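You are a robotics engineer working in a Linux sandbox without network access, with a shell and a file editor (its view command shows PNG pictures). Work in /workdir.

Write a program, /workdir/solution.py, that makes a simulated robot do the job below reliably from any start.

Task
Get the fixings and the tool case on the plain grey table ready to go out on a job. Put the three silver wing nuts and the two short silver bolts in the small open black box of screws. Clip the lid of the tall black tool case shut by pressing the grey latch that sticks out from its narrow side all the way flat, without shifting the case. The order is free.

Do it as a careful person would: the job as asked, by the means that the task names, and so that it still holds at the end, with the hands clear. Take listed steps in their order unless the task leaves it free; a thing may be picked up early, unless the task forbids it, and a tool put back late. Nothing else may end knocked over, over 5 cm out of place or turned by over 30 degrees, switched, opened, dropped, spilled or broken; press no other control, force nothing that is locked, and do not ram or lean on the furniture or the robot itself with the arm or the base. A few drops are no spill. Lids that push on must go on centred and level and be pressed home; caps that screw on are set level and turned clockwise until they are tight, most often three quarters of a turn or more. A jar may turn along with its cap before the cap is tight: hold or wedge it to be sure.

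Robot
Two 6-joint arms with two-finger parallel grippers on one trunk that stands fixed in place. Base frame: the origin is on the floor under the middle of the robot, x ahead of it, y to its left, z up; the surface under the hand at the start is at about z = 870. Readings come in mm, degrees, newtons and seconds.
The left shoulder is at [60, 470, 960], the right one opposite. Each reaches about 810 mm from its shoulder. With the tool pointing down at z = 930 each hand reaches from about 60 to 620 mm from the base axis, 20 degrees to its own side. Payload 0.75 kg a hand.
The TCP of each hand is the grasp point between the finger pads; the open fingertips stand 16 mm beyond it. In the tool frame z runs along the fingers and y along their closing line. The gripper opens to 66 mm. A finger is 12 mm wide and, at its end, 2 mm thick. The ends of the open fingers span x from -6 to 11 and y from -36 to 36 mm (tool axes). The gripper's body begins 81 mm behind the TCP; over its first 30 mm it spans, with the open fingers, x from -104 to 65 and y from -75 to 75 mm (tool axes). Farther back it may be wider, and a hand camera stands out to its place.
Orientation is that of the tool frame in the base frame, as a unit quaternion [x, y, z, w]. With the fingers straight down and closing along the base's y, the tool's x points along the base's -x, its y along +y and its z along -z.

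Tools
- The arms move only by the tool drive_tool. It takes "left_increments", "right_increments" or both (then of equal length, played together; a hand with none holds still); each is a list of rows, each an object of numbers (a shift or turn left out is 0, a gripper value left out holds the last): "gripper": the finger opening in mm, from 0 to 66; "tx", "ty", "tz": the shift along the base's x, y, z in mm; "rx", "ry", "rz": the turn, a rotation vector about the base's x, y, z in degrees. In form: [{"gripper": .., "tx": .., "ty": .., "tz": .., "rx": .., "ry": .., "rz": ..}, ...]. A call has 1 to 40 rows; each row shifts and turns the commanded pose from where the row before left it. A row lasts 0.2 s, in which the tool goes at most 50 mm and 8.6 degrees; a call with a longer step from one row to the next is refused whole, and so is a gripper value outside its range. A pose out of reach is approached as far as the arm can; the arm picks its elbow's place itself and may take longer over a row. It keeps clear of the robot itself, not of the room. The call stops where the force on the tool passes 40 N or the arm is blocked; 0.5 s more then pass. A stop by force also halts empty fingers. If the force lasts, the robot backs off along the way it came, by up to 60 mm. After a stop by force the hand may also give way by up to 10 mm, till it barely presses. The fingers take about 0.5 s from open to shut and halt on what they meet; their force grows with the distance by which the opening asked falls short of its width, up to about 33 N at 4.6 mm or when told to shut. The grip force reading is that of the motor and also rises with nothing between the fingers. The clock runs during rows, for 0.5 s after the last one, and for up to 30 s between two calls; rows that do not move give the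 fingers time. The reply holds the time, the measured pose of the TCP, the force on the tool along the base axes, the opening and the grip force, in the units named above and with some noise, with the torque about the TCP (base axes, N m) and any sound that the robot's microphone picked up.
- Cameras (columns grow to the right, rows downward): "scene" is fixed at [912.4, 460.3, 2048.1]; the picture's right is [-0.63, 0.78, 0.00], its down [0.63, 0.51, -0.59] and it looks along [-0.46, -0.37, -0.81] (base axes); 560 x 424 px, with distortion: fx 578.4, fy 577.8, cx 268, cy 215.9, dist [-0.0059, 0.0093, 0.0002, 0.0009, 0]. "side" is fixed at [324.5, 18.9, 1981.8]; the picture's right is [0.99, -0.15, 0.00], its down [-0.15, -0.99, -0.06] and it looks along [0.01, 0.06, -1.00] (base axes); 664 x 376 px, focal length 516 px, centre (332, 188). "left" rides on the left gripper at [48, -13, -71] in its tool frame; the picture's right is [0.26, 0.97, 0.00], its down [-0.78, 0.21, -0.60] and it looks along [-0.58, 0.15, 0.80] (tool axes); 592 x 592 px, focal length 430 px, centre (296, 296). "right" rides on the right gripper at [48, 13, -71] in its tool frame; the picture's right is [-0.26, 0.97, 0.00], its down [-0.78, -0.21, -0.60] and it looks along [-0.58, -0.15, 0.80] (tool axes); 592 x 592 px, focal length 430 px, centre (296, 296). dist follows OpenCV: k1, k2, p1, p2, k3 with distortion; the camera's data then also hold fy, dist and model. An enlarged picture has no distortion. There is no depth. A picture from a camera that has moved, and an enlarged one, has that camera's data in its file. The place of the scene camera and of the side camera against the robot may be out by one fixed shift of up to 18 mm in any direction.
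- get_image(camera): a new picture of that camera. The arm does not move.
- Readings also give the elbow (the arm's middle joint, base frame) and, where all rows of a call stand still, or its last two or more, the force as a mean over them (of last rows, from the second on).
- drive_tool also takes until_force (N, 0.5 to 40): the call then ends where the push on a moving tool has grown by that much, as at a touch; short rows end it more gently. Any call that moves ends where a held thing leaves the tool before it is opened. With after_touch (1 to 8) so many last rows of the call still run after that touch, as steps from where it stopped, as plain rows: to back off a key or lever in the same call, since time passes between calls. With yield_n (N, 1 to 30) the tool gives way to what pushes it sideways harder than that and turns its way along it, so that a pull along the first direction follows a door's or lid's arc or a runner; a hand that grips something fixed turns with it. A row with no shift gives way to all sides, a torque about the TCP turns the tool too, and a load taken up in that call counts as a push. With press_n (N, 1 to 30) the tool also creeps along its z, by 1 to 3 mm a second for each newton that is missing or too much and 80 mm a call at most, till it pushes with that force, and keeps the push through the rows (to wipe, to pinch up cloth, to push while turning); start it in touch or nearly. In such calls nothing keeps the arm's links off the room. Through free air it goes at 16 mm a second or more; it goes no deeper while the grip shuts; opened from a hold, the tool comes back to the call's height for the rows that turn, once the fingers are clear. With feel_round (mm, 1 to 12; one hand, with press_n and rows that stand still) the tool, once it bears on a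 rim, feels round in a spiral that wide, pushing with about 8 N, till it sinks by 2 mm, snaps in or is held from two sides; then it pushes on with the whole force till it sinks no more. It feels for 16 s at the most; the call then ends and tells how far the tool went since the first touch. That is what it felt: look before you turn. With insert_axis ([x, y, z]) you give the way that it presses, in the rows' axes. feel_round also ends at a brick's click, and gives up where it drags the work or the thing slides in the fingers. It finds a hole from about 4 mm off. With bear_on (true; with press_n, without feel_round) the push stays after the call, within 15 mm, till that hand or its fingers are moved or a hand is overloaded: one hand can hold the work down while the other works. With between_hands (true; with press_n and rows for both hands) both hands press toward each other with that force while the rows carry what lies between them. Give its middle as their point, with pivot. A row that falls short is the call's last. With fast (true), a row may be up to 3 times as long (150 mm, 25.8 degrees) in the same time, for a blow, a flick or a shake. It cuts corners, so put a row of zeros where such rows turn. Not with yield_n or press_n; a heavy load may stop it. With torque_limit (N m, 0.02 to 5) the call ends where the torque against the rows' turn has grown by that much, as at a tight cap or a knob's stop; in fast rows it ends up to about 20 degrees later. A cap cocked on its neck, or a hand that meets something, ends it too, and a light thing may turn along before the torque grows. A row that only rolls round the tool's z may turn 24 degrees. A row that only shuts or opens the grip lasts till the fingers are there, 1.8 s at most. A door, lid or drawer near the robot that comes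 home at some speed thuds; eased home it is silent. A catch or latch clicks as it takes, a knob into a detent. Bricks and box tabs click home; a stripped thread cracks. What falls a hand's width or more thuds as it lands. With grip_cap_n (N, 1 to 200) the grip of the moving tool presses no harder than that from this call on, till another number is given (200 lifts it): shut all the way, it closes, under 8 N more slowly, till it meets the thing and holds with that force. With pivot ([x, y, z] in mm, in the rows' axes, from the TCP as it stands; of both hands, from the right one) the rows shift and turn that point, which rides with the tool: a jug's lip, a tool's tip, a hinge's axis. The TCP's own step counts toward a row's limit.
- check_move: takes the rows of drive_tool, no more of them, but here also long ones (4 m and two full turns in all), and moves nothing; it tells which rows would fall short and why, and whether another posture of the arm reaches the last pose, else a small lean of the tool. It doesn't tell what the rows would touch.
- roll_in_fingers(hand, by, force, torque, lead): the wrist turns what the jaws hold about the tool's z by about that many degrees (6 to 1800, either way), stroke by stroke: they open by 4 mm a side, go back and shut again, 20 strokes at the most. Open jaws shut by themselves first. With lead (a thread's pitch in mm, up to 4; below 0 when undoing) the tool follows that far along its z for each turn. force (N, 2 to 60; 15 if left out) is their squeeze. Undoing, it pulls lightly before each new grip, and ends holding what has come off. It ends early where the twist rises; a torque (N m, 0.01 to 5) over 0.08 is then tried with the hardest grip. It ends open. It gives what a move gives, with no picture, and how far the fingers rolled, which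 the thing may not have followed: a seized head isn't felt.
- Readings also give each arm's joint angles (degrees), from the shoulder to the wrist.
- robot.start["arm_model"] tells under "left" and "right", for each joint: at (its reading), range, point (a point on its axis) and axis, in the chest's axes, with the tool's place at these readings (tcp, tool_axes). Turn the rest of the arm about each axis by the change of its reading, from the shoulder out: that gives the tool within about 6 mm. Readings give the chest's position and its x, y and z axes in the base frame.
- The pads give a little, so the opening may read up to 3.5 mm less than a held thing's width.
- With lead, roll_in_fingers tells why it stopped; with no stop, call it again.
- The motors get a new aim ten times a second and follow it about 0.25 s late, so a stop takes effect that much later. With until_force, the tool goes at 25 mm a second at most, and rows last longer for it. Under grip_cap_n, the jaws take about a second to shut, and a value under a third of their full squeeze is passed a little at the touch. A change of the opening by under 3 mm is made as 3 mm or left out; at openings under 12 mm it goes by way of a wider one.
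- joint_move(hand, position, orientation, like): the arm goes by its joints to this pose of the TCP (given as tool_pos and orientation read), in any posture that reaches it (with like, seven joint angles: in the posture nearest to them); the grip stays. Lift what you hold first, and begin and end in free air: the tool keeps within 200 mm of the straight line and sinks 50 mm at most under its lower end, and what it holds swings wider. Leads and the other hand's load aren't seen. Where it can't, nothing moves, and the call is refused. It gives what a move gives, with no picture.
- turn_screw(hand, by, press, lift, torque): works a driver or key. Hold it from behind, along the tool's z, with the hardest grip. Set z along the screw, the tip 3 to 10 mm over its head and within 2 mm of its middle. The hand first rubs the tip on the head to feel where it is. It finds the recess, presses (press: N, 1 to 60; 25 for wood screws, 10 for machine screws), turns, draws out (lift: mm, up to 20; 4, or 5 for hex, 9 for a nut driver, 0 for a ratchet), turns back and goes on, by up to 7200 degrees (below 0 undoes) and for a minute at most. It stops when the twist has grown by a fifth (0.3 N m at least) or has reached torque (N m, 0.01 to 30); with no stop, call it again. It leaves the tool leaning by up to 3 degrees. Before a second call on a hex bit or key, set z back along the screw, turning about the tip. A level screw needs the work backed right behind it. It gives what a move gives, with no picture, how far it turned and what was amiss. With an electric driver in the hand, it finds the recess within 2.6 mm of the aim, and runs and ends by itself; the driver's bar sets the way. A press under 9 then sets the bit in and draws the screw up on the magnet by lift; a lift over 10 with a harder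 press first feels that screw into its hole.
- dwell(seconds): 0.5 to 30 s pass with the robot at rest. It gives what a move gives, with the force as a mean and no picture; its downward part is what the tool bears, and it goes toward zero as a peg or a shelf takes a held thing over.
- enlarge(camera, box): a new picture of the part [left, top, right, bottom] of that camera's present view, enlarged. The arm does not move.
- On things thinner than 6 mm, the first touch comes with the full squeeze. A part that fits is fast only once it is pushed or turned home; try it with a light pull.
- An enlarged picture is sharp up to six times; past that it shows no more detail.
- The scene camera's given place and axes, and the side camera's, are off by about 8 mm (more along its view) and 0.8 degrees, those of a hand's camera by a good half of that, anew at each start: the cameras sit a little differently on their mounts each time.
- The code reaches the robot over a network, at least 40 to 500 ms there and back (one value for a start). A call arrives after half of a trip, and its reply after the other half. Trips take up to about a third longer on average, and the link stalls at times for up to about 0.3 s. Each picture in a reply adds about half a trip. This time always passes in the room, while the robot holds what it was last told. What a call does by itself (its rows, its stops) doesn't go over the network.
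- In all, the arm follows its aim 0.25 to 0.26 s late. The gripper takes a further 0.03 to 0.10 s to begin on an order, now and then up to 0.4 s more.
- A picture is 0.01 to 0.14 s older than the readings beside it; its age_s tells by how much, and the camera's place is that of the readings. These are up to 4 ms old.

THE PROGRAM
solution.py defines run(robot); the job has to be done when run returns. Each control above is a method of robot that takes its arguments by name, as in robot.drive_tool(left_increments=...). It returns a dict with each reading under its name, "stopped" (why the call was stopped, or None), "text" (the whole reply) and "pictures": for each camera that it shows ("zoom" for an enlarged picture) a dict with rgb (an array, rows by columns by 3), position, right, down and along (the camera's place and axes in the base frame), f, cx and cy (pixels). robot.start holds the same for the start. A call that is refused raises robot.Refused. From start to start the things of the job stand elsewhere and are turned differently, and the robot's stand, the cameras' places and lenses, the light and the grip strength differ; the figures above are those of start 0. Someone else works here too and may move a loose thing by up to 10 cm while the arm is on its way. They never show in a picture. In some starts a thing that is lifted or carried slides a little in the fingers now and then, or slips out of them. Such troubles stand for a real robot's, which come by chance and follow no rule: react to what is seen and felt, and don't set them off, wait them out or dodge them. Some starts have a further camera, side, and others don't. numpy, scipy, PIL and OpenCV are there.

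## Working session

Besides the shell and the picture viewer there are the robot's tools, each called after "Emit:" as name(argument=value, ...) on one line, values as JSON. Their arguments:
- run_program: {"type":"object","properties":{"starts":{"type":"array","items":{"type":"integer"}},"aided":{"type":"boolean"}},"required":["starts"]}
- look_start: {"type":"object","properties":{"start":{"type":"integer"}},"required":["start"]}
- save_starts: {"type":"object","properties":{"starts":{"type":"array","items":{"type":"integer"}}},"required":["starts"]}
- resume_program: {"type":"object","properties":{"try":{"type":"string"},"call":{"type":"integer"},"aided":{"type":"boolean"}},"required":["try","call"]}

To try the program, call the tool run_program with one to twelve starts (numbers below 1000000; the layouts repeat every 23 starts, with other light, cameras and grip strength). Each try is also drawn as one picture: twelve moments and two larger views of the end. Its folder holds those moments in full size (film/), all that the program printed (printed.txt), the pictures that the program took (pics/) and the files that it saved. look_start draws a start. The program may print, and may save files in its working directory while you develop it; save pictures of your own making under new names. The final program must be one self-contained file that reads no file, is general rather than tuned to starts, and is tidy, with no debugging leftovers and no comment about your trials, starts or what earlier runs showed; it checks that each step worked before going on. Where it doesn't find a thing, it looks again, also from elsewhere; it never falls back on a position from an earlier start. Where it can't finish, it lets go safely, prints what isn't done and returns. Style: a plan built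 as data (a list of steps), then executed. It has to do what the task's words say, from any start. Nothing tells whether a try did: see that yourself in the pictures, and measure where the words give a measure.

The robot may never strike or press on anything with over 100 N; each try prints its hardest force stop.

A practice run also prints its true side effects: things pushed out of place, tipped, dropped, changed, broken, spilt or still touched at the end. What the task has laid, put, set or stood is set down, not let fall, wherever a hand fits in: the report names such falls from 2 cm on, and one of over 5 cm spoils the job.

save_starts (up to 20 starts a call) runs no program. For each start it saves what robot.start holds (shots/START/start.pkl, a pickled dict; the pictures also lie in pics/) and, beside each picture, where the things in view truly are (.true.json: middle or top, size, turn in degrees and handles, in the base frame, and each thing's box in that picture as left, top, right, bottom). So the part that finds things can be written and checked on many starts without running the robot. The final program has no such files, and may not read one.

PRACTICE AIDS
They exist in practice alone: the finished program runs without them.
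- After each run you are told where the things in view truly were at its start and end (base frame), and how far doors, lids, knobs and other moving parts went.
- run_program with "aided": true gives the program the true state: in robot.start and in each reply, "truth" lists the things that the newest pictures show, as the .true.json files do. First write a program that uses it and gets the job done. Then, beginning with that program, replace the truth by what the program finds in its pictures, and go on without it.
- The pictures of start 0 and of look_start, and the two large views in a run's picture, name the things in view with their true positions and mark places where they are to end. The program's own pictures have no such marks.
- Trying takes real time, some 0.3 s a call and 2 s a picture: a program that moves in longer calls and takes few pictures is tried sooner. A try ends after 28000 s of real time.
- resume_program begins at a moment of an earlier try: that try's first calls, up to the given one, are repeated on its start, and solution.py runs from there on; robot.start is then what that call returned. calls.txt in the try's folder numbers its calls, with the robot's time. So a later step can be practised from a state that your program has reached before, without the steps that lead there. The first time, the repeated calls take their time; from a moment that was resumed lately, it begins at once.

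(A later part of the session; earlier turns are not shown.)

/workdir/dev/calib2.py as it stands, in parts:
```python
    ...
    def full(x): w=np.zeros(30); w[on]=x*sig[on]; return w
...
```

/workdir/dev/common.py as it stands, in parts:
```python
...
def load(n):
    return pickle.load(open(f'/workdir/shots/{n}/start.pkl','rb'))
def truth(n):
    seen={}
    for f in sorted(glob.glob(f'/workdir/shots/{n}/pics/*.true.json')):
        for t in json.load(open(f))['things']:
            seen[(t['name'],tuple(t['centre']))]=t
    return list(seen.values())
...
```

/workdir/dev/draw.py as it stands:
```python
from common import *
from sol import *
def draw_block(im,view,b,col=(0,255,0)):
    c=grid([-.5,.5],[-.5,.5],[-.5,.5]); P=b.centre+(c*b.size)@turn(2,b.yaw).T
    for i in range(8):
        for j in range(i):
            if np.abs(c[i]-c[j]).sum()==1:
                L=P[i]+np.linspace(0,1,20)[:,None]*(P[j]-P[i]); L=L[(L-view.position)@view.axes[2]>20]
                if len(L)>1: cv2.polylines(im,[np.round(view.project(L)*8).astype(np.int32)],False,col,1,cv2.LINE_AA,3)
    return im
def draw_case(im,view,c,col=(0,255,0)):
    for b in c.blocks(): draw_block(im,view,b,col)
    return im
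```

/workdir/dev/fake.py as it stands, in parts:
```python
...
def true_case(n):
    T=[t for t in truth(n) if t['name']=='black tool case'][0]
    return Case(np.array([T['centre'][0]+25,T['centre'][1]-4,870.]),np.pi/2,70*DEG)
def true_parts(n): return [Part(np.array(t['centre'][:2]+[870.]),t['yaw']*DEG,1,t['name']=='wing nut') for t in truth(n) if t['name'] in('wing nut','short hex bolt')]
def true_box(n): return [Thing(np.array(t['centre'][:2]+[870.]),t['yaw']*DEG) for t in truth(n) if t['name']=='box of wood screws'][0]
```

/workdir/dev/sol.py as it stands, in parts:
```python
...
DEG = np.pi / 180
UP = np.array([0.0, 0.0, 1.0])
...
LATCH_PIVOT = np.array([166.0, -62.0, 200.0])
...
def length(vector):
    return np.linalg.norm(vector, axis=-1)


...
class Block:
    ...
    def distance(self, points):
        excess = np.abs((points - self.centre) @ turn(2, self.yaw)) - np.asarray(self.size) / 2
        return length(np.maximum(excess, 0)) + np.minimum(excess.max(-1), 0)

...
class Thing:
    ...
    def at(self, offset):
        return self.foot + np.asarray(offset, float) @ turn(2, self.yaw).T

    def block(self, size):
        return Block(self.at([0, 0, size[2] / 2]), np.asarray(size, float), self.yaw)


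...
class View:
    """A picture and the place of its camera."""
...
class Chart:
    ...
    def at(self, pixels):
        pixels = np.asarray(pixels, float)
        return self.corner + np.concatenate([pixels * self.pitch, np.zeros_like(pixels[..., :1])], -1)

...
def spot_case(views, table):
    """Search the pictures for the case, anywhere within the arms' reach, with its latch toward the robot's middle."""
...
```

```bash
cd /workdir/dev; cat -n src/80_job.py; cat build.py; ls
```

```text
     1	
     2	
     3	# ---------------------------------------------------------------- the job
     4	
     5	# Looks at the table: the target in the case's frame, the heading from facing the latch, the tilt, the distance.
     6	TABLE_LOOKS = [
     7	    ([540, 150, 0], -45 * DEG, -10 * DEG, 400),
     8	    ([420, 120, 0], -45 * DEG, -30 * DEG, 370),
     9	    ([350, 0, 0], -15 * DEG, -20 * DEG, 370),
    10	    ([480, 30, 0], 25 * DEG, -20 * DEG, 340),
    11	    ([420, 80, 0], 140 * DEG, -25 * DEG, 400),
    12	    ([330, 140, 0], 150 * DEG, -30 * DEG, 370),
    13	    ([270, 0, 0], 70 * DEG, -5 * DEG, 330),
    14	    ([260, 110, 0], 25 * DEG, -10 * DEG, 340),
    15	]
    16	BOX_LOOKS = [([0, 0, 30], heading * DEG, 0 * DEG, 330) for heading in (-50, 40, 130)]
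    17	LATCH_LOOKS = [
    18	    ([160, -10, 170], 35 * DEG, 30 * DEG, 290),
    19	    ([160, -20, 185], -5 * DEG, 45 * DEG, 270),
    20	]
    21	
    22	
    23	class Job:
    24	    """What is known of the things, and the steps that are done to them."""
    25	
    26	    def __init__(self, robot):
    27	        self.robot = robot
    28	        self.table = TABLE_HEIGHT
    29	        self.case = self.box = self.hand = self.helper = None
    30	        self.parts, self.tried = [], []
    31	        self.margin = 70.0
    32	        self.way_out = None
    33	        self.grasp, self.held = None, NOTHING
    34	        self.stowed = 0
    35	
    36	    # What stands in the way
    37	
    38	    def far_side(self):
    39	        """1 or -1: which way along the case's own y axis leads away from the robot."""
    40	        return np.sign(level(self.case.yaw + np.pi / 2) @ self.case.foot)
    41	
    42	    def fixtures(self):
    43	        """The case, and room for the equipment that stands beyond the table."""
    44	        beyond = [Thing(self.case.at([0, self.far_side() * (CASE_SIZE[1] / 2 + gap + 400), 0]), self.case.yaw)
    45	                  .block([3000, 800, height]) for gap, height in ((8, 68), (50, 125))]
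    46	        return self.case.blocks() + beyond
    47	
    48	    def box_blocks(self):
    49	        return [self.box.block([*BOX_FOOT, BOX_HEIGHT / 2]), self.box.block([*BOX_RIM + 6, BOX_HEIGHT])]
    50	
    51	    def obstacles(self):
    52	        """All that the arm must clear as it travels; the box may stand anywhere on the table."""
    53	        return self.fixtures() + [Block(self.table * UP, np.array([4000, 4000, 2 * BOX_HEIGHT]))]
    54	
    55	    # Moving and looking
    56	
    57	    def travel(self, hand, goal, opening=None):
    58	        widest = max(hand.opening, opening or 0)
    59	        if hand.follow(route(hand, goal, self.obstacles(), min(self.margin, 40.0), widest, self.held), opening=opening):
    60	            raise Trouble("the arm met something on its way")
    61	
    62	    def look_from(self, looks, origin=None):
    63	        views, laden = [], len(self.held) > 0
    64	        for target, heading, tilt, distance in looks:
    65	            goal = viewpoint(self.hand, self.obstacles(), (origin or self.case).at(target),
    66	                             self.case.yaw + np.pi + heading, tilt, distance, max(self.margin, 40.0), laden)
    67	            self.travel(self.hand, goal, None if laden else WIDE_OPEN)
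    68	            views.append(self.hand.look())
    69	        return views
    70	
    71	    def table_chart(self):
    72	        return Chart(self.case.at([420, -40 * self.far_side(), 0]), 290, 1.0)
    73	
    74	    def parts_in(self, views, chart):
    75	        """The parts that the views show on the strip of table in front of the case."""
    76	        screens = [block.grown(3) for block in self.case.blocks() + self.box_blocks()]
    77	        across = self.far_side() * level(self.case.yaw + np.pi / 2)
    78	        return [part for part in find_parts(views, chart, screens)
    79	                if -205 < (part.foot - self.case.foot) @ across < (95 if part.upright_nut else 68)]
    80	
    81	    def locate_box(self, views):
    82	        box = find_box(views, self.table_chart())
    83	        if box is None:
    84	            raise Trouble("the box of screws was not seen")
    85	        self.box = box
    86	
    87	    def take_stock(self, views):
    88	        self.locate_box(views)
    89	        least = FAINT_SCORE if self.stowed < PART_COUNT else SURE_SCORE
    90	        self.parts = sorted((part for part in self.parts_in(views, self.table_chart()) if part.score > least),
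    91	                            key=self.promise, reverse=True)
    92	
    93	    def promise(self, part):
    94	        """Sure parts go first, bolts before nuts since they lie flatter, and places tried before go last."""
    95	        tries = sum(length(foot - part.foot) < 10 for foot in self.tried)
    96	        return (part.score + 0.5 * (part.score > SURE_SCORE and not part.upright_nut)) * 0.65 ** tries
    97	
    98	    def back_out(self):
    99	        if self.way_out is not None:
   100	            tip, axes = self.way_out
   101	            self.way_out = None
   102	            self.hand.go(tip, axes)
   103	            if self.hand.tip[2] < tip[2] - 12:
   104	                self.hand.go(tip, axes)
   105	
   106	    def check_held(self):
   107	        if not self.hand.holding:
   108	            self.held = NOTHING
   109	            raise Trouble("the part is not in the fingers")
   110	
   111	    def let_go(self):
   112	        """Get the hand into free air, and set down what it still holds where that came from."""
   113	        hand = self.hand
   114	        self.back_out()
   115	        if len(self.held) and hand.holding:
   116	            self.way_out = self.grasp.above(CARRY_HEIGHT), self.grasp.axes
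   117	            self.travel(hand, hand.tip_joints(*self.way_out))
   118	            hand.go(self.grasp.above(BOX_HEIGHT + 10), self.grasp.axes)
   119	            hand.ease(self.grasp.above(4.0), self.grasp.axes)
   120	            hand.grip(self.grasp.opening)
   121	            self.back_out()
   122	        self.held = NOTHING
   123	
   124	    # Steps
   125	
   126	    def find_case(self, attempt):
   127	        picture = self.robot.get_image(camera="scene")["pictures"]["scene"]
   128	        self.case = spot_case([View(picture)], self.table)
   129	        sides = ("left", "right") if self.case.foot[1] < 0 else ("right", "left")
   130	        self.hand, self.helper = (Hand(self.robot, side) for side in sides)
   131	
   132	    def park_helper(self, attempt):
   133	        hand = self.helper
   134	        position, axes = hand.pose
   135	        if hand.clearance(hand.joints, self.case.blocks(), WIDE_OPEN) < 100:
   136	            hand.follow([hand.inverse(position + [-110, 0, 0], axes)])
   137	        self.travel(hand, hand.inverse(hand.shoulder + [150, 0, 190], attitude(0, 0)))
   138	
   139	    def survey(self, attempt):
   140	        views = self.look_from(TABLE_LOOKS + LATCH_LOOKS)
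   141	        calibrate(self.hand, views, Chart(self.case.at([330, 120 * self.far_side(), 0]), 420, 0.8))
   142	        self.table += table_rise(views, self.table_chart())
   143	        self.case.foot[2] = self.table
   144	        self.case, _ = refine_case(self.case, views)
   145	        self.take_stock(views)
   146	        self.margin = 25.0
   147	
   148	    def push_latch(self, tips, retreat, opening):
   149	        """Push through points, of which the first two lie in free air; then draw back and measure the latch."""
   150	        hand = self.hand
   151	        axes = plan_push(hand, self.case, tips)
   152	        self.travel(hand, hand.tip_joints(tips[0], axes), 0.0)
   153	        self.way_out = tips[0], axes
   154	        hand.go(tips[1], axes)
   155	        for stretch in (tips[2:], tips[-1:], tips[-1:]):
   156	            stopped = hand.follow(hand.tip_joints(stretch, axes), step=5.0)
   157	            self.way_out = hand.tip + 60 * retreat, axes
   158	            if stopped:
   159	                raise Trouble("the latch does not give")
   160	            if (hand.tip - tips[-1]) @ level(self.case.yaw) < 1:
   161	                break
   162	        self.back_out()
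   163	        self.case.opening = opening
   164	        views = self.look_from(LATCH_LOOKS)
   165	        self.case = measure_latch(self.case, views) or refine_case(self.case, views)[0]
   166	
   167	    def swing_latch(self, attempt):
   168	        """Swing the latch along its arc until its face shows against the case, where it can be measured closely."""
   169	        arc = [self.case.on_latch(angle, LATCH_PRESS_RADIUS, LATCH_TOUCH - 2 * attempt)
   170	               for angle in np.linspace(LATCH_WIDEST + 8 * DEG, LATCH_AJAR, 12)]
   171	        outward = level(self.case.yaw)
   172	        self.push_latch(np.array([arc[0] + 50 * outward, *arc]), outward, LATCH_AJAR)
   173	        if self.case.opening > 2 * LATCH_AJAR:
   174	            raise Trouble("the latch still stands wide open")
   175	
   176	    def press_latch(self, attempt):
   177	        """Press on a slant toward the latch's free end, which draws the lid shut so that the hook can take."""
   178	        flat = self.case.on_latch(0.0, LATCH_PRESS_RADIUS - 2, LATCH_TOUCH)
   179	        slant = level(self.case.yaw - 40 * DEG)
   180	        self.push_latch(flat + np.outer([90, 45, 20, 0], slant), slant, 0.0)
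   181	        if self.case.opening > LATCH_FLAT:
   182	            raise Trouble("the latch is not flat")
   183	
   184	    def pick(self, part, trusted):
   185	        hand = self.hand
   186	        self.tried.append(part.foot)
   187	        loose = self.box_blocks() + [other.block(PART_SIZE) for other in self.parts[:PART_COUNT - self.stowed - 1]]
   188	        grasp = plan_grasp(hand, part, loose + [block.grown(3) for block in self.fixtures()])
   189	        self.travel(hand, hand.tip_joints(grasp.above(CARRY_HEIGHT), grasp.axes), grasp.opening)
   190	        self.way_out = grasp.above(CARRY_HEIGHT), grasp.axes
   191	        hand.go(grasp.above(BOX_HEIGHT + 12), grasp.axes)
   192	        near = [seen for seen in self.parts_in([hand.look()], Chart(part.foot, 60, 0.5))
   193	                if length(seen.foot - part.foot) < 8 and abs(wrap(seen.yaw - part.yaw, np.pi)) < 20 * DEG]
   194	        if near:
   195	            grasp.tip = grasp.tip + near[0].foot - part.foot
   196	            part.foot = near[0].foot
   197	        elif not trusted:
   198	            raise Trouble("the part is no longer where it was seen")
   199	        hand.go(grasp.above(28), grasp.axes, step=8.0)
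   200	        for depth in (1, 4, 7):
   201	            hand.ease(grasp.above(-depth), grasp.axes)
   202	            if hand.pressure > 0:
   203	                break
   204	        if hand.tip[2] - grasp.tip[2] > 7:
   205	            raise Trouble("the fingers did not get down to the table")
   206	        grasp.tip = hand.tip
   207	        hand.relax()
   208	        hand.grip(0)
   209	        self.grasp, self.held = grasp, held_points(grasp, part)
   210	        self.check_held()
   211	        self.back_out()
   212	        self.check_held()
   213	
   214	    def box_has_moved(self):
   215	        """Find the box anew; returns whether it stands elsewhere than it was thought to."""
   216	        place = self.box.foot
   217	        self.locate_box(self.look_from(BOX_LOOKS, self.box))
   218	        return length(self.box.foot - place) > 8
   219	
   220	    def carry_to_box(self, opening):
   221	        """Bring the part just over the box, and see that this still stands there; returns the way in."""
   222	        hand, sure = self.hand, False
   223	        for _ in range(4):
   224	            release = plan_release(hand, self.box, self.held, opening, self.stowed, self.fixtures())
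   225	            self.travel(hand, hand.tip_joints(release.above(CARRY_HEIGHT), release.axes))
   226	            self.check_held()
   227	            self.way_out = release.above(CARRY_HEIGHT), release.axes
   228	            hand.go(release.above(BOX_HEIGHT + 8), release.axes, step=8.0)
   229	            seen = refine_box(self.box, [hand.look()])
   230	            if seen or sure:
   231	                release.tip = release.tip + (seen or self.box).foot - self.box.foot
   232	                return release
   233	            self.back_out()
   234	            sure = not self.box_has_moved()
   235	        raise Trouble("the box was not seen under the hand")
   236	
   237	    def put_in_box(self):
   238	        hand = self.hand
   239	        release = self.carry_to_box(max(hand.opening + 8, 14.0))
   240	        self.check_held()
   241	        if any(hand.ease(release.above(height), release.axes) > 6 for height in (46, 22)):
   242	            raise Trouble("the part did not get into the box")
   243	        if hand.ease(release.tip, release.axes) > 3:
   244	            hand.go(hand.tip - 4 * release.axes[:, 2], release.axes, step=8.0)
   245	        hand.grip(release.opening)
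   246	        hand.go(release.above(26), release.axes, step=8.0)
   247	        hand.grip(0)
   248	        if hand.holding:
   249	            raise Trouble("the part stayed in the fingers")
   250	        self.held = NOTHING
   251	        self.back_out()
   252	        if not refine_box(self.box, [hand.look()]) and self.box_has_moved():
   253	            raise Trouble("the box is not where the part was put")
   254	        self.stowed += 1
   255	
   256	    def stow_part(self, attempt):
   257	        fresh = attempt > 0 or not self.parts
   258	        if fresh:
   259	            self.take_stock(self.look_from(TABLE_LOOKS))
   260	        if not self.parts:
   261	            raise Trouble("no more wing nuts or bolts were seen on the table")
   262	        self.pick(self.parts.pop(0), fresh)
   263	        self.put_in_box()
   264	
   265	    def check_table(self, attempt):
   266	        self.take_stock(self.look_from(TABLE_LOOKS))
   267	        if self.parts:
   268	            self.pick(self.parts.pop(0), True)
   269	            self.put_in_box()
   270	            raise Trouble("a part was still on the table")
   271	
   272	    def withdraw(self, attempt):
   273	        self.travel(self.hand, self.hand.inverse(self.hand.shoulder + [190, 0, 170], attitude(0, 0)), WIDE_OPEN)
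   274	
   275	
   276	@dataclass
   277	class Step:
   278	    what: str
   279	    action: callable
   280	    tries: int
   281	    needed_for_the_rest: bool = False
   282	
   283	
   284	PLAN = [
   285	    Step("find the tool case", Job.find_case, 2, True),
   286	    Step("move the idle hand aside", Job.park_helper, 2, True),
   287	    Step("survey the table", Job.survey, 3, True),
   288	    Step("swing the latch most of the way", Job.swing_latch, 2),
   289	    Step("press the latch flat", Job.press_latch, 3),
   290	    *[Step(f"put part {number + 1} of {PART_COUNT} in the box", Job.stow_part, 5) for number in range(PART_COUNT)],
   291	    Step("see that no part is left on the table", Job.check_table, 4),
   292	    Step("draw the hand back", Job.withdraw, 2),
   293	]
   294	
   295	
   296	def carry_out(job, step):
   297	    """Try a step until it works; returns what was amiss in the end, or None."""
   298	    for attempt in range(step.tries):
   299	        try:
   300	            return step.action(job, attempt)
   301	        except (Trouble, job.robot.Refused) as trouble:
   302	            amiss = str(trouble)
   303	        try:
   304	            job.let_go()
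   305	        except (Trouble, job.robot.Refused) as trouble:
   306	            amiss += f"; {trouble}"
   307	    return amiss
   308	
   309	
   310	def run(robot):
   311	    job = Job(robot)
   312	    for number, step in enumerate(PLAN):
   313	        amiss = carry_out(job, step)
   314	        if amiss:
   315	            print(f"Not done: {step.what} ({amiss}).")
   316	            if step.needed_for_the_rest:
   317	                print("Not begun:", "; ".join(later.what for later in PLAN[number + 1:]))
   318	                return
import glob,sys
src=''.join(open(f).read() for f in sorted(glob.glob('/workdir/dev/src/*.py')))
open('/workdir/dev/sol.py','w').write(src)
for extra in sys.argv[1:]:
    if extra!='final': src+='\n\n'+open('/workdir/dev/'+extra+'.py').read()
if len(sys.argv)>1: open('/workdir/solution.py','w').write(src)
a.txt
b.txt
boxdata.py
brief.sh
build.py
caldata.py
calib0.py
calib1.py
calib2.py
common.py
dead.py
dead2.py
dead3.py
dead4.py
devtail.py
draw.py
e1.py
e2.py
ed.py
exp_full.py
exp_jam.py
exp_lat.py
exp_latch.py
exp_survey.py
fake.py
fric.py
fric2.py
lag.pkl
lag2.py
lag3.py
lag4.py
lag5.py
lagdata.py
latch.pkl
latchdata.py
lib0.py
logs.py
mdata.py
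meas.py
opt_looks.py
resume.txt
sol.py
sol_013_dev.py
src
src_012
src_013
t_box.py
t_box2.py
t_box3.py
t_cal.py
t_cal2.py
t_case.py
t_case2.py
t_fit.py
t_fit2.py
t_latch.py
t_latch2.py
t_one.py
t_parts.py
t_plan.py
t_press.py
t_tips.py
t_views.py
tips.py
trace.py
```

```bash
cd /workdir/dev; cat t_case.py trace.py exp_full.py devtail.py brief.sh; ls ../runs | tail -12; cat ../runs/021_start107/printed.txt | head -20; grep -n "T:" ../runs/021_start107/dbg.txt
```

```text
from common import *
from sol import *
import time,sys
from fake import true_case
for n in [s for s in starts() if s>=int(sys.argv[1])][int(sys.argv[2])::2]:
    s=load(n); T=true_case(n); p=s['pictures']['scene']
    c=spot_case([View(p)],870.); e=c.at(LATCH_PIVOT)-T.at(LATCH_PIVOT)
    print(n,e.round()[:2],round(c.yaw/DEG-90,1),'side' in s['pictures'],np.round(p['position']),'<<<' if length(e)>35 or abs(c.yaw/DEG-90)>5 else '')
def ang(a): return 'h%4.0f t%3.0f l%3.0f'%(bearing(a[:,1])/DEG-90,wrap(np.arctan2(-a[2,0],-(a[2,2]**2+a[2,1]**2)**.5)*-1+np.pi)/DEG,np.arctan2(a[2,1],-a[2,2])/DEG)
def short(x):
    if isinstance(x,Approach): return 'way %s %s'%(x.tip,ang(x.axes))
    if isinstance(x,Part): return '%s%s y%.0f s%.2f'%('N' if x.upright_nut else 'B',x.foot[:2],x.yaw/DEG,x.score)
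    if isinstance(x,Case): return 'case %s y%.1f o%.1f'%(x.foot,x.yaw/DEG,x.opening/DEG)
    if isinstance(x,Thing): return 'thing %s y%.1f'%(x.foot[:2],x.yaw/DEG)
    if isinstance(x,list): return '['+', '.join(short(y) for y in x)+']'
    return str(x)
def traced(f,name):
    def g(*a,**k):
        try: r=f(*a,**k)
        except Trouble as e: say('!!',name,e); raise
        say('>>',name,short(r)); return r
    return g
for _n in ('spot_case','measure_latch','find_box','refine_box','find_parts','plan_grasp','plan_release','table_rise'): globals()[_n]=traced(globals()[_n],_n)
def moved(f,name):
    def g(s,tip,axes,*a,**k):
        r=f(s,tip,axes,*a,**k); say('   ',name,tip,'err',s.tip-tip,'' if r is None else 'short %.1f'%r); return r
    return g
Hand.go=moved(Hand.go,'go'); Hand.ease=moved(Hand.ease,'ease')
_look=Hand.look
def look(s):
    v=_look(s); note('cal',(s.offsets.copy(),s.mount_error.copy())); return v
Hand.look=look
def stepped(step):
    f=step.action
    def g(job,attempt):
        say('== STEP',step.what,attempt)
        try: return f(job,attempt)
        except (Trouble,job.robot.Refused) as e: say('== TROUBLE',e); print('T:',step.what[:14],attempt,str(e)[:60]); raise
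    step.action=g
for _s in PLAN: stepped(_s)
_run=run
def run(robot):
    try: _run(Proxy(robot))
    except Exception: say(traceback.format_exc()); print('EXC',traceback.format_exc()[-300:])
    finally: save()
import pickle, traceback
LOG=[]; OUT=open('dbg.txt','w')
np.set_printoptions(precision=1,suppress=True,linewidth=200)
def say(*a): print(*a,file=OUT,flush=True)
class Proxy:
    def __init__(s,robot): s.r=robot; s.start=robot.start; s.Refused=robot.Refused; LOG.append(('start',{},robot.start)); s.n=0
    def __getattr__(s,name):
        def f(**k):
            r=getattr(s.r,name)(**k); s.n+=1
            q=dict(r); q['pictures']={c:dict(p,rgb=cv2.imencode('.png',p['rgb'])[1]) for c,p in r.get('pictures',{}).items()}
            LOG.append((name,k,q))
            if 't' in r:
                h='right' if 'right_increments' in k and 'left_increments' not in k else 'left'
                extra=[l for l in r['text'].split('\n') if not l.startswith(('t:','left_','right_','chest','left joints','right joints','truth'))]
                say(' ',s.n,h[0],'t%.0f'%r['t'],len(k.get(h+'_increments',[])),{a:b for a,b in k.items() if 'increments' not in a} or '',r[h+'_tool_pos'],'F',r[h+'_wrist_force'],'w',r[h+'_gripper_width'],r[h+'_gripper_force'],r['stopped'] or '',extra or '')
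            else: say(' ',s.n,name,k)
            return r
        return f
def note(key,value): LOG.append(('note',key,value))
def save(): pickle.dump(LOG,open('log.pkl','wb'))
#!/bin/bash
# brief.sh RUN [from-pattern] : compact view of dbg.txt
grep -v -e "w 6[56]\.[0-9]" /workdir/runs/$1/dbg.txt | sed -n "/${2:-STEP put}/,/${3:-STEP draw}/p" | sed -e "s/ \[.stops so far.*//" -e 's/stopped in row \([0-9]*\).*/STOP\1/' -e "s/{'until_force': 24.0}/UF/" -e "s/ get_image {'camera': 'left'}/ IMG/" | awk '/IMG/{img=img" "$1;next} {if(img!=""){print "img"img; img=""} print}' | cut -c1-${W:-190}
020_start2
020_start9
021_start100
021_start101
021_start102
021_start103
021_start104
021_start105
021_start106
021_start107
021_start11
021_start15
T: put part 3 of  0 the part is no longer where it was seen
```

```bash
cd /workdir/dev; cat logs.py common.py; ls ../runs/021_start107; ls ../runs/021_start107/pics | head -60; df -h /workdir | tail -1
```

```text
from draw import *
import sol
class Stub:
    def __init__(s,start): s.start=start
def read(run):
    L=pickle.load(open(f'/workdir/runs/{run}/log.pkl','rb'))
    for name,k,r in L[1:]:
        if name!='note':
            for p in r.get('pictures',{}).values():
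                if p['rgb'].ndim<3: p['rgb']=cv2.imdecode(p['rgb'],1)
    return L
def hand_views(run,side='left'):
    L=read(run); h=Hand(Stub(L[0][2]),side); V=[]
    for i,(name,k,r) in enumerate(L[1:]):
        if name=='note': continue
        if 't' in r: h.take(r)
        if side in r.get('pictures',{}): V.append(h.correct(HandView(r['pictures'][side],h.read_joints,h.opening)))
    return h,V
def number(run): return int(run.split('start')[1])
def calibrated(run):
    from fake import true_case
    h,V=hand_views(run); f=f'/workdir/runs/{run}/cal.pkl'
    if os.path.exists(f): h.offsets,h.mount_error=pickle.load(open(f,'rb')); [h.correct(v) for v in V]
    else:
        W=[v for v in V if v.opening>60][:9]
        calibrate(h,W,Chart(true_case(number(run)).at([330,-120,0]),420,0.8)); pickle.dump((h.offsets,h.mount_error),open(f,'wb')); [h.correct(v) for v in V]
    return h,V
def runs(prefix): return [r for r in sorted(os.listdir('/workdir/runs')) if r.startswith(tuple(prefix.split(',')))]
np.set_printoptions(precision=1,suppress=True,linewidth=200)
def all_views(run):
    "call number -> corrected view (with the calibration the program had at the end)"
    L=read(run); h=Hand(Stub(L[0][2]),'left'); V={}; n=0
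    cal=[r for name,k,r in L[1:] if name=='note' and k=='cal'][-1]; h.offsets,h.mount_error=cal
    for name,k,r in L[1:]:
        if name=='note': continue
        n+=1
        if 't' in r: h.take(r)
        if 'left' in r.get('pictures',{}): V[n]=h.correct(HandView(r['pictures']['left'],h.read_joints,h.opening))
    return h,V
import re
def nums(s): return [float(x) for x in re.findall(r'-?\d+\.?\d*',s)]
def job_of(run):
    "Job with the case and first box that the run measured"
    T=open(f'/workdir/runs/{run}/dbg.txt').read().split('\n'); j=Job(None)
    c=nums([l for l in T if l.startswith('>> measure_latch case')][0]); j.case=Case(np.array(c[:3]),c[3]*DEG,0.); j.table=c[2]
    b=nums([l for l in T if l.startswith('>> find_box thing')][0]); j.box=Thing(np.array(b[:2]+[j.table]),b[2]*DEG)
    return j
import pickle, json, glob, os, numpy as np, cv2
def load(n):
    return pickle.load(open(f'/workdir/shots/{n}/start.pkl','rb'))
def truth(n):
    seen={}
    for f in sorted(glob.glob(f'/workdir/shots/{n}/pics/*.true.json')):
        for t in json.load(open(f))['things']:
            seen[(t['name'],tuple(t['centre']))]=t
    return list(seen.values())
def starts():
    return sorted(int(d) for d in os.listdir('/workdir/shots'))
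def sheet(ims, cols, path, size=None):
    if size is None: size=(max(i.shape[1] for i in ims),max(i.shape[0] for i in ims))
    rows=(len(ims)+cols-1)//cols
    S=np.zeros((rows*size[1],cols*size[0],3),np.uint8)
    for k,i in enumerate(ims):
        s=min(size[0]/i.shape[1],size[1]/i.shape[0])
        if abs(s-1)>1e-3: i=cv2.resize(i,(int(i.shape[1]*s),int(i.shape[0]*s)),interpolation=cv2.INTER_AREA if s<1 else cv2.INTER_CUBIC)
        S[k//cols*size[1]:k//cols*size[1]+i.shape[0],k%cols*size[0]:k%cols*size[0]+i.shape[1]]=i
    cv2.imwrite(path,S[...,::-1])
def label(im,t):
    im=np.ascontiguousarray(im).copy(); cv2.putText(im,str(t),(4,18),cv2.FONT_HERSHEY_SIMPLEX,0.6,(255,255,0),2); return im
def call_pics(run):
    "call number in dbg.txt -> picture"
    calls=[int(l.split()[0]) for l in open(f'/workdir/runs/{run}/dbg.txt') if 'get_image' in l and l.split()[0].isdigit()]
    files=[f for f in sorted(glob.glob(f'/workdir/runs/{run}/pics/*.png'),key=lambda f:int(os.path.basename(f).split('_')[0])) if not os.path.basename(f).startswith('000')]
    return dict(zip(calls,files))
def show(run,calls,cols=4,size=400):
    P=call_pics(run); sheet([label(cv2.imread(P[n])[...,::-1],n) for n in calls],cols,'/workdir/view/a.png',(size,size))
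calls.txt
dbg.txt
film
film.png
log.pkl
pics
printed.txt
solution.py
000_left.json
000_left.png
000_right.json
000_right.png
000_scene.json
000_scene.png
000_side.json
000_side.png
001_scene.json
001_scene.png
007_left.json
007_left.png
009_left.json
009_left.png
012_left.json
012_left.png
014_left.json
014_left.png
017_left.json
017_left.png
019_left.json
019_left.png
022_left.json
022_left.png
024_left.json
024_left.png
027_left.json
027_left.png
029_left.json
029_left.png
039_left.json
039_left.png
041_left.json
041_left.png
051_left.json
051_left.png
053_left.json
053_left.png
057_left.json
057_left.png
072_left.json
072_left.png
084_left.json
084_left.png
088_left.json
088_left.png
100_left.json
100_left.png
113_left.json
113_left.png
116_left.json
116_left.png
119_left.json
119_left.png
122_left.json
122_left.png
124_left.json
124_left.png
126_left.json
126_left.png
/dev/vda        252G  5.9G   76G   8% /
```

```bash
cd /workdir/dev; grep -n -E "^(==|>> find_parts|>> find_box|!!)" ../runs/021_start107/dbg.txt | cut -c1-260
```

```text
1:== STEP find the tool case 0
4:== STEP move the idle hand aside 0
7:== STEP survey the table 0
30:>> find_box thing [459.5  61.3] y86.5
31:>> find_parts [N[412.7 232.7] y100 s0.90, N[542.7 153.7] y88 s0.86, N[385.7 -34.3] y152 s0.79, B[ 699.1 -161.2] y-2 s0.74, B[321.8  39.8] y171 s0.71, B[352.1 159.5] y8 s0.56, B[559.1 388.7] y100 s0.49, B[ 674.9 -154.3] y148 s0.34, B[631.2  77.2] y140 s0.34,
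32:== STEP swing the latch most of the way 0
45:== STEP press the latch flat 0
58:== STEP put part 1 of 5 in the box 0
64:>> find_parts [B[322.1  39.7] y173 s0.59]
100:== STEP put part 2 of 5 in the box 0
106:>> find_parts [B[354.  160.4] y9 s0.57]
140:== STEP put part 3 of 5 in the box 0
146:>> find_parts []
147:== TROUBLE the part is no longer where it was seen
150:== STEP put part 3 of 5 in the box 1
168:>> find_box thing [459.5  61.4] y86.4
169:>> find_parts [N[385.5 -34. ] y150 s0.86, N[345.5 187. ] y108 s0.84, N[542.5 154. ] y88 s0.81, B[ 697.4 -161.6] y-3 s0.65, B[561.1 387. ] y75 s0.40, B[635.5 243.6] y116 s0.34, B[687.4 122.8] y117 s0.30, B[557.4 251.6] y88 s0.29]
175:>> find_parts [N[385.  -33.5] y152 s0.88]
217:== STEP put part 4 of 5 in the box 0
223:>> find_parts [N[346. 186.] y108 s0.93]
260:== STEP put part 5 of 5 in the box 0
266:>> find_parts [N[543.5 155. ] y88 s0.87, B[594.8 143.7] y112 s0.40, B[557.3 115.5] y90 s0.36]
302:== STEP see that no part is left on the table 0
320:>> find_box thing [459.6  61.3] y86.4
321:>> find_parts [B[ 697.1 -161.6] y-2 s0.67, B[562.2 391.4] y99 s0.56, B[557.5 251.7] y88 s0.27, B[638.  243.4] y117 s0.25]
322:== STEP draw the hand back 0
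```

```bash
cd /workdir/runs; for r in 019_* 021_*; do echo $r $(grep ">> measure_latch" $r/dbg.txt | sed 's/>> measure_latch case//'); done; cd ../dev; cat > t_case3.py <<'E'
from common import *
from sol import *
import sys
from fake import true_case
for n in [int(a) for a in sys.argv[1:]]:
    s=load(n); T=true_case(n); out=[]
    for cams in (['scene'],['scene','side'],['scene','side','left','right'],['scene','left','right']):
        try:
            c=spot_case([View(s['pictures'][k]) for k in cams if k in s['pictures']],870.); e=c.at(LATCH_PIVOT)-T.at(LATCH_PIVOT)
            out.append('%s %.1f'%(e.round()[:2],c.yaw/DEG-90))
        except Trouble as t: out.append('T')
    print(n,' | '.join(out),flush=True)
E
python3 build.py; time python3 t_case3.py 200 201 210 223 237 103 3 13
```

```text
019_start17 [ 485. -230.9 872. ] y91.9 o21.4 [ 482.4 -231.8 872. ] y91.9 o0.5
019_start2 [ 477.5 -188.1 874. ] y91.2 o18.6 [ 472.1 -190.5 874. ] y91.2 o1.2
019_start6 [ 460.2 -201.5 867.1] y91.0 o23.5 [ 455.4 -203.1 867.1] y91.0 o2.2
019_start9 [ 419. -288.3 872.4] y90.6 o22.8 [ 415. -289.4 872.4] y90.6 o0.0
021_start100 [ 468.5 -239.6 869.8] y90.2 o22.3 [ 466.3 -241.3 869.8] y90.2 o1.6
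021_start101 [ 419.8 -289.7 871.5] y90.7 o21.2 [ 416.9 -292. 871.5] y90.7 o1.4
021_start102 [ 418.1 -293.9 873.2] y90.5 o22.9 [ 415.1 -294.1 873.2] y90.5 o-0.8
021_start103
021_start104 [ 456.2 -301.8 867.3] y89.2 o23.4 [ 453.9 -302. 867.3] y89.2 o1.3
021_start105 [ 412.8 -294. 871.7] y89.7 o19.9 [ 411.1 -293.7 871.7] y89.7 o-1.4
021_start106 [ 472.1 -187.6 872.2] y90.6 o22.4 [ 469.5 -188.3 872.2] y90.6 o0.8
021_start107 [ 475.5 -296.6 873.3] y90.7 o22.9 [ 473.7 -297.4 873.3] y90.7 o1.8
021_start11 [ 471.5 -293.6 871. ] y90.0 o25.2 [ 467.9 -293.7 871. ] y90.0 o1.2
021_start15 [ 472.7 -296.8 874.3] y90.0 o24.6 [ 471.2 -299.5 874.3] y90.0 o2.0
200 [29. 34.] -2.2 | [25. 32.] -1.5 | [-109.   30.] 38.2 | [-75.  33.] 26.2
201 [  8. -37.] -0.5 | [ 8. -3.] 0.5 | [-121.  -33.] 7.2 | [-307. -254.] -242.3
210 [35. 28.] -0.3 | [23. 24.] 3.1 | [  -1. -392.] -53.3 | [  -2. -388.] -52.7
223 [  8. -16.] -6.4 | [  9. -13.] -6.4 | [-158.    0.] 57.1 | [-315. -242.] -245.0
237 [36. 13.] -1.6 | [20.  6.] 1.2 | [-301. -233.] -255.8 | [-301. -233.] -255.5
103 [ 3. -1.] -1.2 | [ 6. -0.] -1.4 | [ -42. -160.] -19.5 | [ -33. -168.] -21.4
3 [  7. -16.] -0.0 | [  7. -16.] -0.0 | [-117.  166.] 32.6 | [-117.  166.] 32.6
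13 [1. 9.] -1.1 | [1. 6.] -0.9 | [-47.   3.] -6.4 | [-47.   3.] -6.4
real	2m1.098s
user	1m47.290s
sys	0m15.396s
```

```bash
cd /workdir/dev; cat t_plan.py fake.py; python3 - <<'E'
from common import *
for t in truth(0): print(t)
E
```

```text
from fake import *
import time,sys
np.set_printoptions(precision=0,suppress=True,linewidth=200)
def ang(a): return 'h%4.0f t%3.0f l%3.0f'%(bearing(a[:,1])/DEG-90,wrap(np.arctan2(-a[2,0],-(a[2,2]**2+a[2,1]**2)**.5)*-1+np.pi)/DEG,np.arctan2(a[2,1],-a[2,2])/DEG)
for n in [int(a) for a in sys.argv[1:]] or range(23):
    f=Fake(n); j=Job(f); j.hand=h=Hand(f,'left'); j.case=true_case(n); j.box=true_box(n); j.margin=25; P=true_parts(n); t0=time.time()
    for p in P:
        if not p.upright_nut: p.yaw=(10 if p.foot[1]-j.case.foot[1]<400 else -8)*DEG
    j.case.opening=0.; out=[]; sol.DEBUG=len(sys.argv)>1
    box=j.box
    walls = [Block(box.at(np.r_[side * (BOX_RIM / 2 + 20), BOX_HEIGHT / 2]), np.r_[np.where(side, 40, BOX_RIM + 80), BOX_HEIGHT + 8], box.yaw) for side in np.array([[1, 0], [-1, 0], [0, 1], [0, -1]])]
    rel=[]
    for k,p in enumerate(P):
        bl=j.fixtures()+j.box_blocks()+[o.block(PART_SIZE) for o in P if o is not p]
        try:
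            g=plan_grasp(h,p,[b.grown(3) for b in bl[:5]]+bl[5:]); q=h.tip_joints(g.tip,g.axes); c=h.clearance(q,bl,g.opening); j.held=NOTHING; j.travel(h,h.tip_joints(g.above(85),g.axes),g.opening)
            j.held=held_points(g,p); op=50. if g.opening>45 else 22. if p.upright_nut else 17.; f.drive_tool(left_increments=[{'gripper':op-10}]); h.take(f.r)
            r=plan_release(h,j.box,j.held,op,k,j.fixtures()); j.travel(h,h.tip_joints(r.above(85),r.axes))
            sk=wrap(bearing(g.axes[:,1])-np.pi/2-p.yaw,np.pi)/DEG
            if c<12 or abs(sk)>22 or h.reach(q)>570 or abs(g.axes[2,1])>0.1: out.append('[%d %s sk%.0f c%.0f r%.0f]'%(k,ang(g.axes),sk,c,h.reach(q)))
            cr=min(h.clearance(h.tip_joints(r.above(z),r.axes),walls,op,j.held) for z in (0,10,20,32,45)); gap=(r.tip+(j.held-FINGERTIP)@r.axes.T)[:,2].min()-874
            rel.append('%.0f/%.0f/%.0f'%(cr,gap,(r.above(40)-box.foot)@level(box.yaw)))
        except Trouble as e: out.append('[%d FAIL %s]'%(k,e))
        if sol.DEBUG: print()
    print(n,'%.0fs'%(time.time()-t0),*out,'| rel',*rel)
# offline kinematic stand-in: only for checking planners (no pictures of its own)
from common import *
import sol
from sol import *
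class Fake:
    class Refused(Exception): pass
    def __init__(s,n):
        s.start=load(n); s.r={k:v for k,v in s.start.items() if k not in('pictures','arm_model')}; s.rows=0; s.calls=0
    def drive_tool(s,left_increments=None,right_increments=None,**k):
        s.calls+=1; r=dict(s.r,stopped=None)
        for h,rows in(('left',left_increments),('right',right_increments)):
            for row in rows or []:
                s.rows+=1
                r[h+'_tool_pos']=np.array(r[h+'_tool_pos'])+[row.get(a,0) for a in('tx','ty','tz')]
                r[h+'_orientation']=(Rotation.from_rotvec([row.get(a,0) for a in('rx','ry','rz')],degrees=True)*Rotation.from_quat(r[h+'_orientation'])).as_quat()
                if 'gripper' in row: r[h+'_gripper_width']=row['gripper']
        s.r=r; return r
    def get_image(s,camera): return {'pictures':{camera:s.start['pictures'][camera]}}
sol.JOINT_BAND[:]=0; sol.BAND_PER_REACH[:]=0; sol.SAG_PER_REACH[:]=0
def true_case(n):
    T=[t for t in truth(n) if t['name']=='black tool case'][0]
    return Case(np.array([T['centre'][0]+25,T['centre'][1]-4,870.]),np.pi/2,70*DEG)
def true_parts(n): return [Part(np.array(t['centre'][:2]+[870.]),t['yaw']*DEG,1,t['name']=='wing nut') for t in truth(n) if t['name'] in('wing nut','short hex bolt')]
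def true_box(n): return [Thing(np.array(t['centre'][:2]+[870.]),t['yaw']*DEG) for t in truth(n) if t['name']=='box of wood screws'][0]
{'name': 'wing nut', 'centre': [480.0, 241.0, 880.0], 'size': [38.0, 12.0, 19.0], 'yaw': 153.0, 'tilt': 0, 'foot_top_z': [870.0, 889.0], 'box': [380, 96, 396, 105]}
{'name': 'box of wood screws', 'centre': [397.0, 180.0, 896.0], 'size': [112.0, 72.0, 52.0], 'yaw': -94.0, 'tilt': 0, 'foot_top_z': [870.0, 922.0], 'box': [336, 106, 372, 160]}
{'name': 'wing nut', 'centre': [423.0, 327.0, 880.0], 'size': [38.0, 12.0, 19.0], 'yaw': -45.0, 'tilt': 0, 'foot_top_z': [870.0, 889.0], 'box': [348, 59, 363, 70]}
{'name': 'wing nut', 'centre': [439.0, 40.0, 880.0], 'size': [38.0, 12.0, 19.0], 'yaw': 153.0, 'tilt': 0, 'foot_top_z': [870.0, 889.0], 'box': [376, 191, 392, 198]}
{'name': 'short hex bolt', 'centre': [347.0, 262.0, 874.0], 'size': [13.0, 11.0, 34.0], 'yaw': -90.0, 'tilt': 95, 'foot_top_z': [865.0, 884.0], 'box': [317, 97, 333, 105]}
{'name': 'short hex bolt', 'centre': [313.0, 142.0, 874.0], 'size': [13.0, 11.0, 34.0], 'yaw': -90.0, 'tilt': 95, 'foot_top_z': [865.0, 884.0], 'box': [311, 154, 327, 160]}
{'name': 'tool case catch', 'centre': [525.0, 5.0, 1070.0], 'handles': [[516.0, 35.0, 1070.0]], 'moves': 'turns', 'axis': [0.0, 0.0, -1.0], 'pivot': [532.0, -24.0, 1070.0], 'now': 70.0, 'shut_open': [0.0, 80.0], 'box': [432, 182, 461, 220]}
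{'name': 'black tool case', 'centre': [445.0, -186.0, 1090.0], 'size': [328.0, 130.0, 441.0], 'yaw': 90.0, 'tilt': 0, 'foot_top_z': [870.0, 1311.0], 'handles': [[450.0, -190.0, 1300.0]], 'box': [362, 219, 498, 376]}
{'name': 'tool case lid', 'centre': [549.0, -191.0, 1072.0], 'moves': 'turns', 'axis': [0.0, 0.0, -1.0], 'pivot': [511.0, -353.0, 1070.0], 'now': 0.0, 'shut_open': [0.0, 170.0], 'box': [423, 215, 535, 376]}
{'name': 'left magnet knob', 'centre': [623.0, -375.0, 921.0], 'handles': [[623.0, -375.0, 925.0]], 'moves': 'turns', 'axis': [0.0, 0.0, -1.0], 'pivot': [623.0, -375.0, 911.0], 'now': 0.0, 'shut_open': [0.0, 180.0]}
{'name': 'magnetic board comb', 'centre': [628.0, -457.0, 882.0], 'moves': 'slides', 'axis': [1.0, -0.08, 0.0], 'now': 0.0, 'shut_open': [0.0, 9.0]}
```

```bash
cd /workdir/dev; cat > t_map.py <<'E'
from fake import *
S=np.full((900,1100,3),255,np.uint8)
def px(p): return int(550-p[1]*1.0),int(850-p[0]*1.0)
rows=[]
for n in range(23):
    c=true_case(n); b=true_box(n); P=true_parts(n)
    cv2.polylines(S,[np.array([px(c.at([a*160,d*90,0])) for a,d in((1,1),(1,-1),(-1,-1),(-1,1))])],True,(120,120,120))
    cv2.polylines(S,[np.array([px(b.at([a*55,d*35,0])) for a,d in((1,1),(1,-1),(-1,-1),(-1,1))])],True,(0,160,0))
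    for p in P:
        cv2.circle(S,px(p.foot),5,(255,0,0) if p.upright_nut else (0,0,255),-1)
        rows.append([n,p.upright_nut,*p.foot[:2],*(p.foot-c.foot)[:2],b.block([112,72,52]).distance(p.foot+5*UP),min(length(p.foot-o.foot) for o in P if o is not p)])
    print(n,c.foot[:2].round(),b.foot[:2].round(),round(b.yaw/DEG),(b.foot-c.foot)[:2].round(),len(P))
cv2.circle(S,px([60,470]),8,(0,0,0),-1)
cv2.imwrite('/workdir/view/a.png',S[...,::-1]); R=np.array(rows); np.set_printoptions(suppress=True,precision=0)
for k in (0,1): print(k,R[R[:,1]==k].min(0),R[R[:,1]==k].max(0))
E
python3 t_map.py
```

```text
0 [ 470. -190.] [397. 180.] -94 [-73. 370.] 5
1 [ 470. -190.] [488. 158.] 36 [ 18. 348.] 5
2 [ 470. -190.] [478. 122.] -121 [  8. 312.] 5
3 [ 470. -290.] [422.  40.] 108 [-48. 330.] 5
4 [ 520. -290.] [482.  55.] 121 [-38. 345.] 5
5 [ 470. -190.] [450. 234.] -10 [-20. 424.] 5
6 [ 470. -190.] [500. 151.] 41 [ 30. 341.] 5
7 [ 470. -240.] [396.  88.] -103 [-74. 328.] 5
8 [ 470. -240.] [491. 107.] -15 [ 21. 347.] 5
9 [ 420. -290.] [459.  23.] 91 [ 39. 313.] 5
10 [ 420. -290.] [443. 133.] 104 [ 23. 423.] 5
11 [ 470. -290.] [444.  73.] 4 [-26. 363.] 5
12 [ 470. -290.] [416.  27.] 154 [-54. 317.] 5
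13 [ 420. -290.] [383.  57.] 30 [-37. 347.] 5
14 [ 470. -190.] [485. 103.] 48 [ 15. 293.] 5
15 [ 470. -290.] [454.  67.] -93 [-16. 357.] 5
16 [ 470. -240.] [405.  86.] -173 [-65. 326.] 5
17 [ 470. -240.] [393.  84.] -105 [-77. 324.] 5
18 [ 470. -240.] [386.  51.] -94 [-84. 291.] 5
19 [ 470. -240.] [478.  40.] 26 [  8. 280.] 5
20 [ 470. -190.] [431.  60.] 38 [-39. 250.] 5
21 [ 470. -240.] [488. 200.] -2 [ 18. 440.] 5
22 [ 470. -190.] [431. 170.] -88 [-39. 360.] 5
0 [   0.    0.  263.   42. -157.  332.   30.   50.] [  22.    0.  397.  262. -123.  452.  176.  125.]
1 [   0.    1.  276.  -73. -194.  192.   39.   50.] [ 22.   1. 571. 385.  70. 587. 281. 225.]
```

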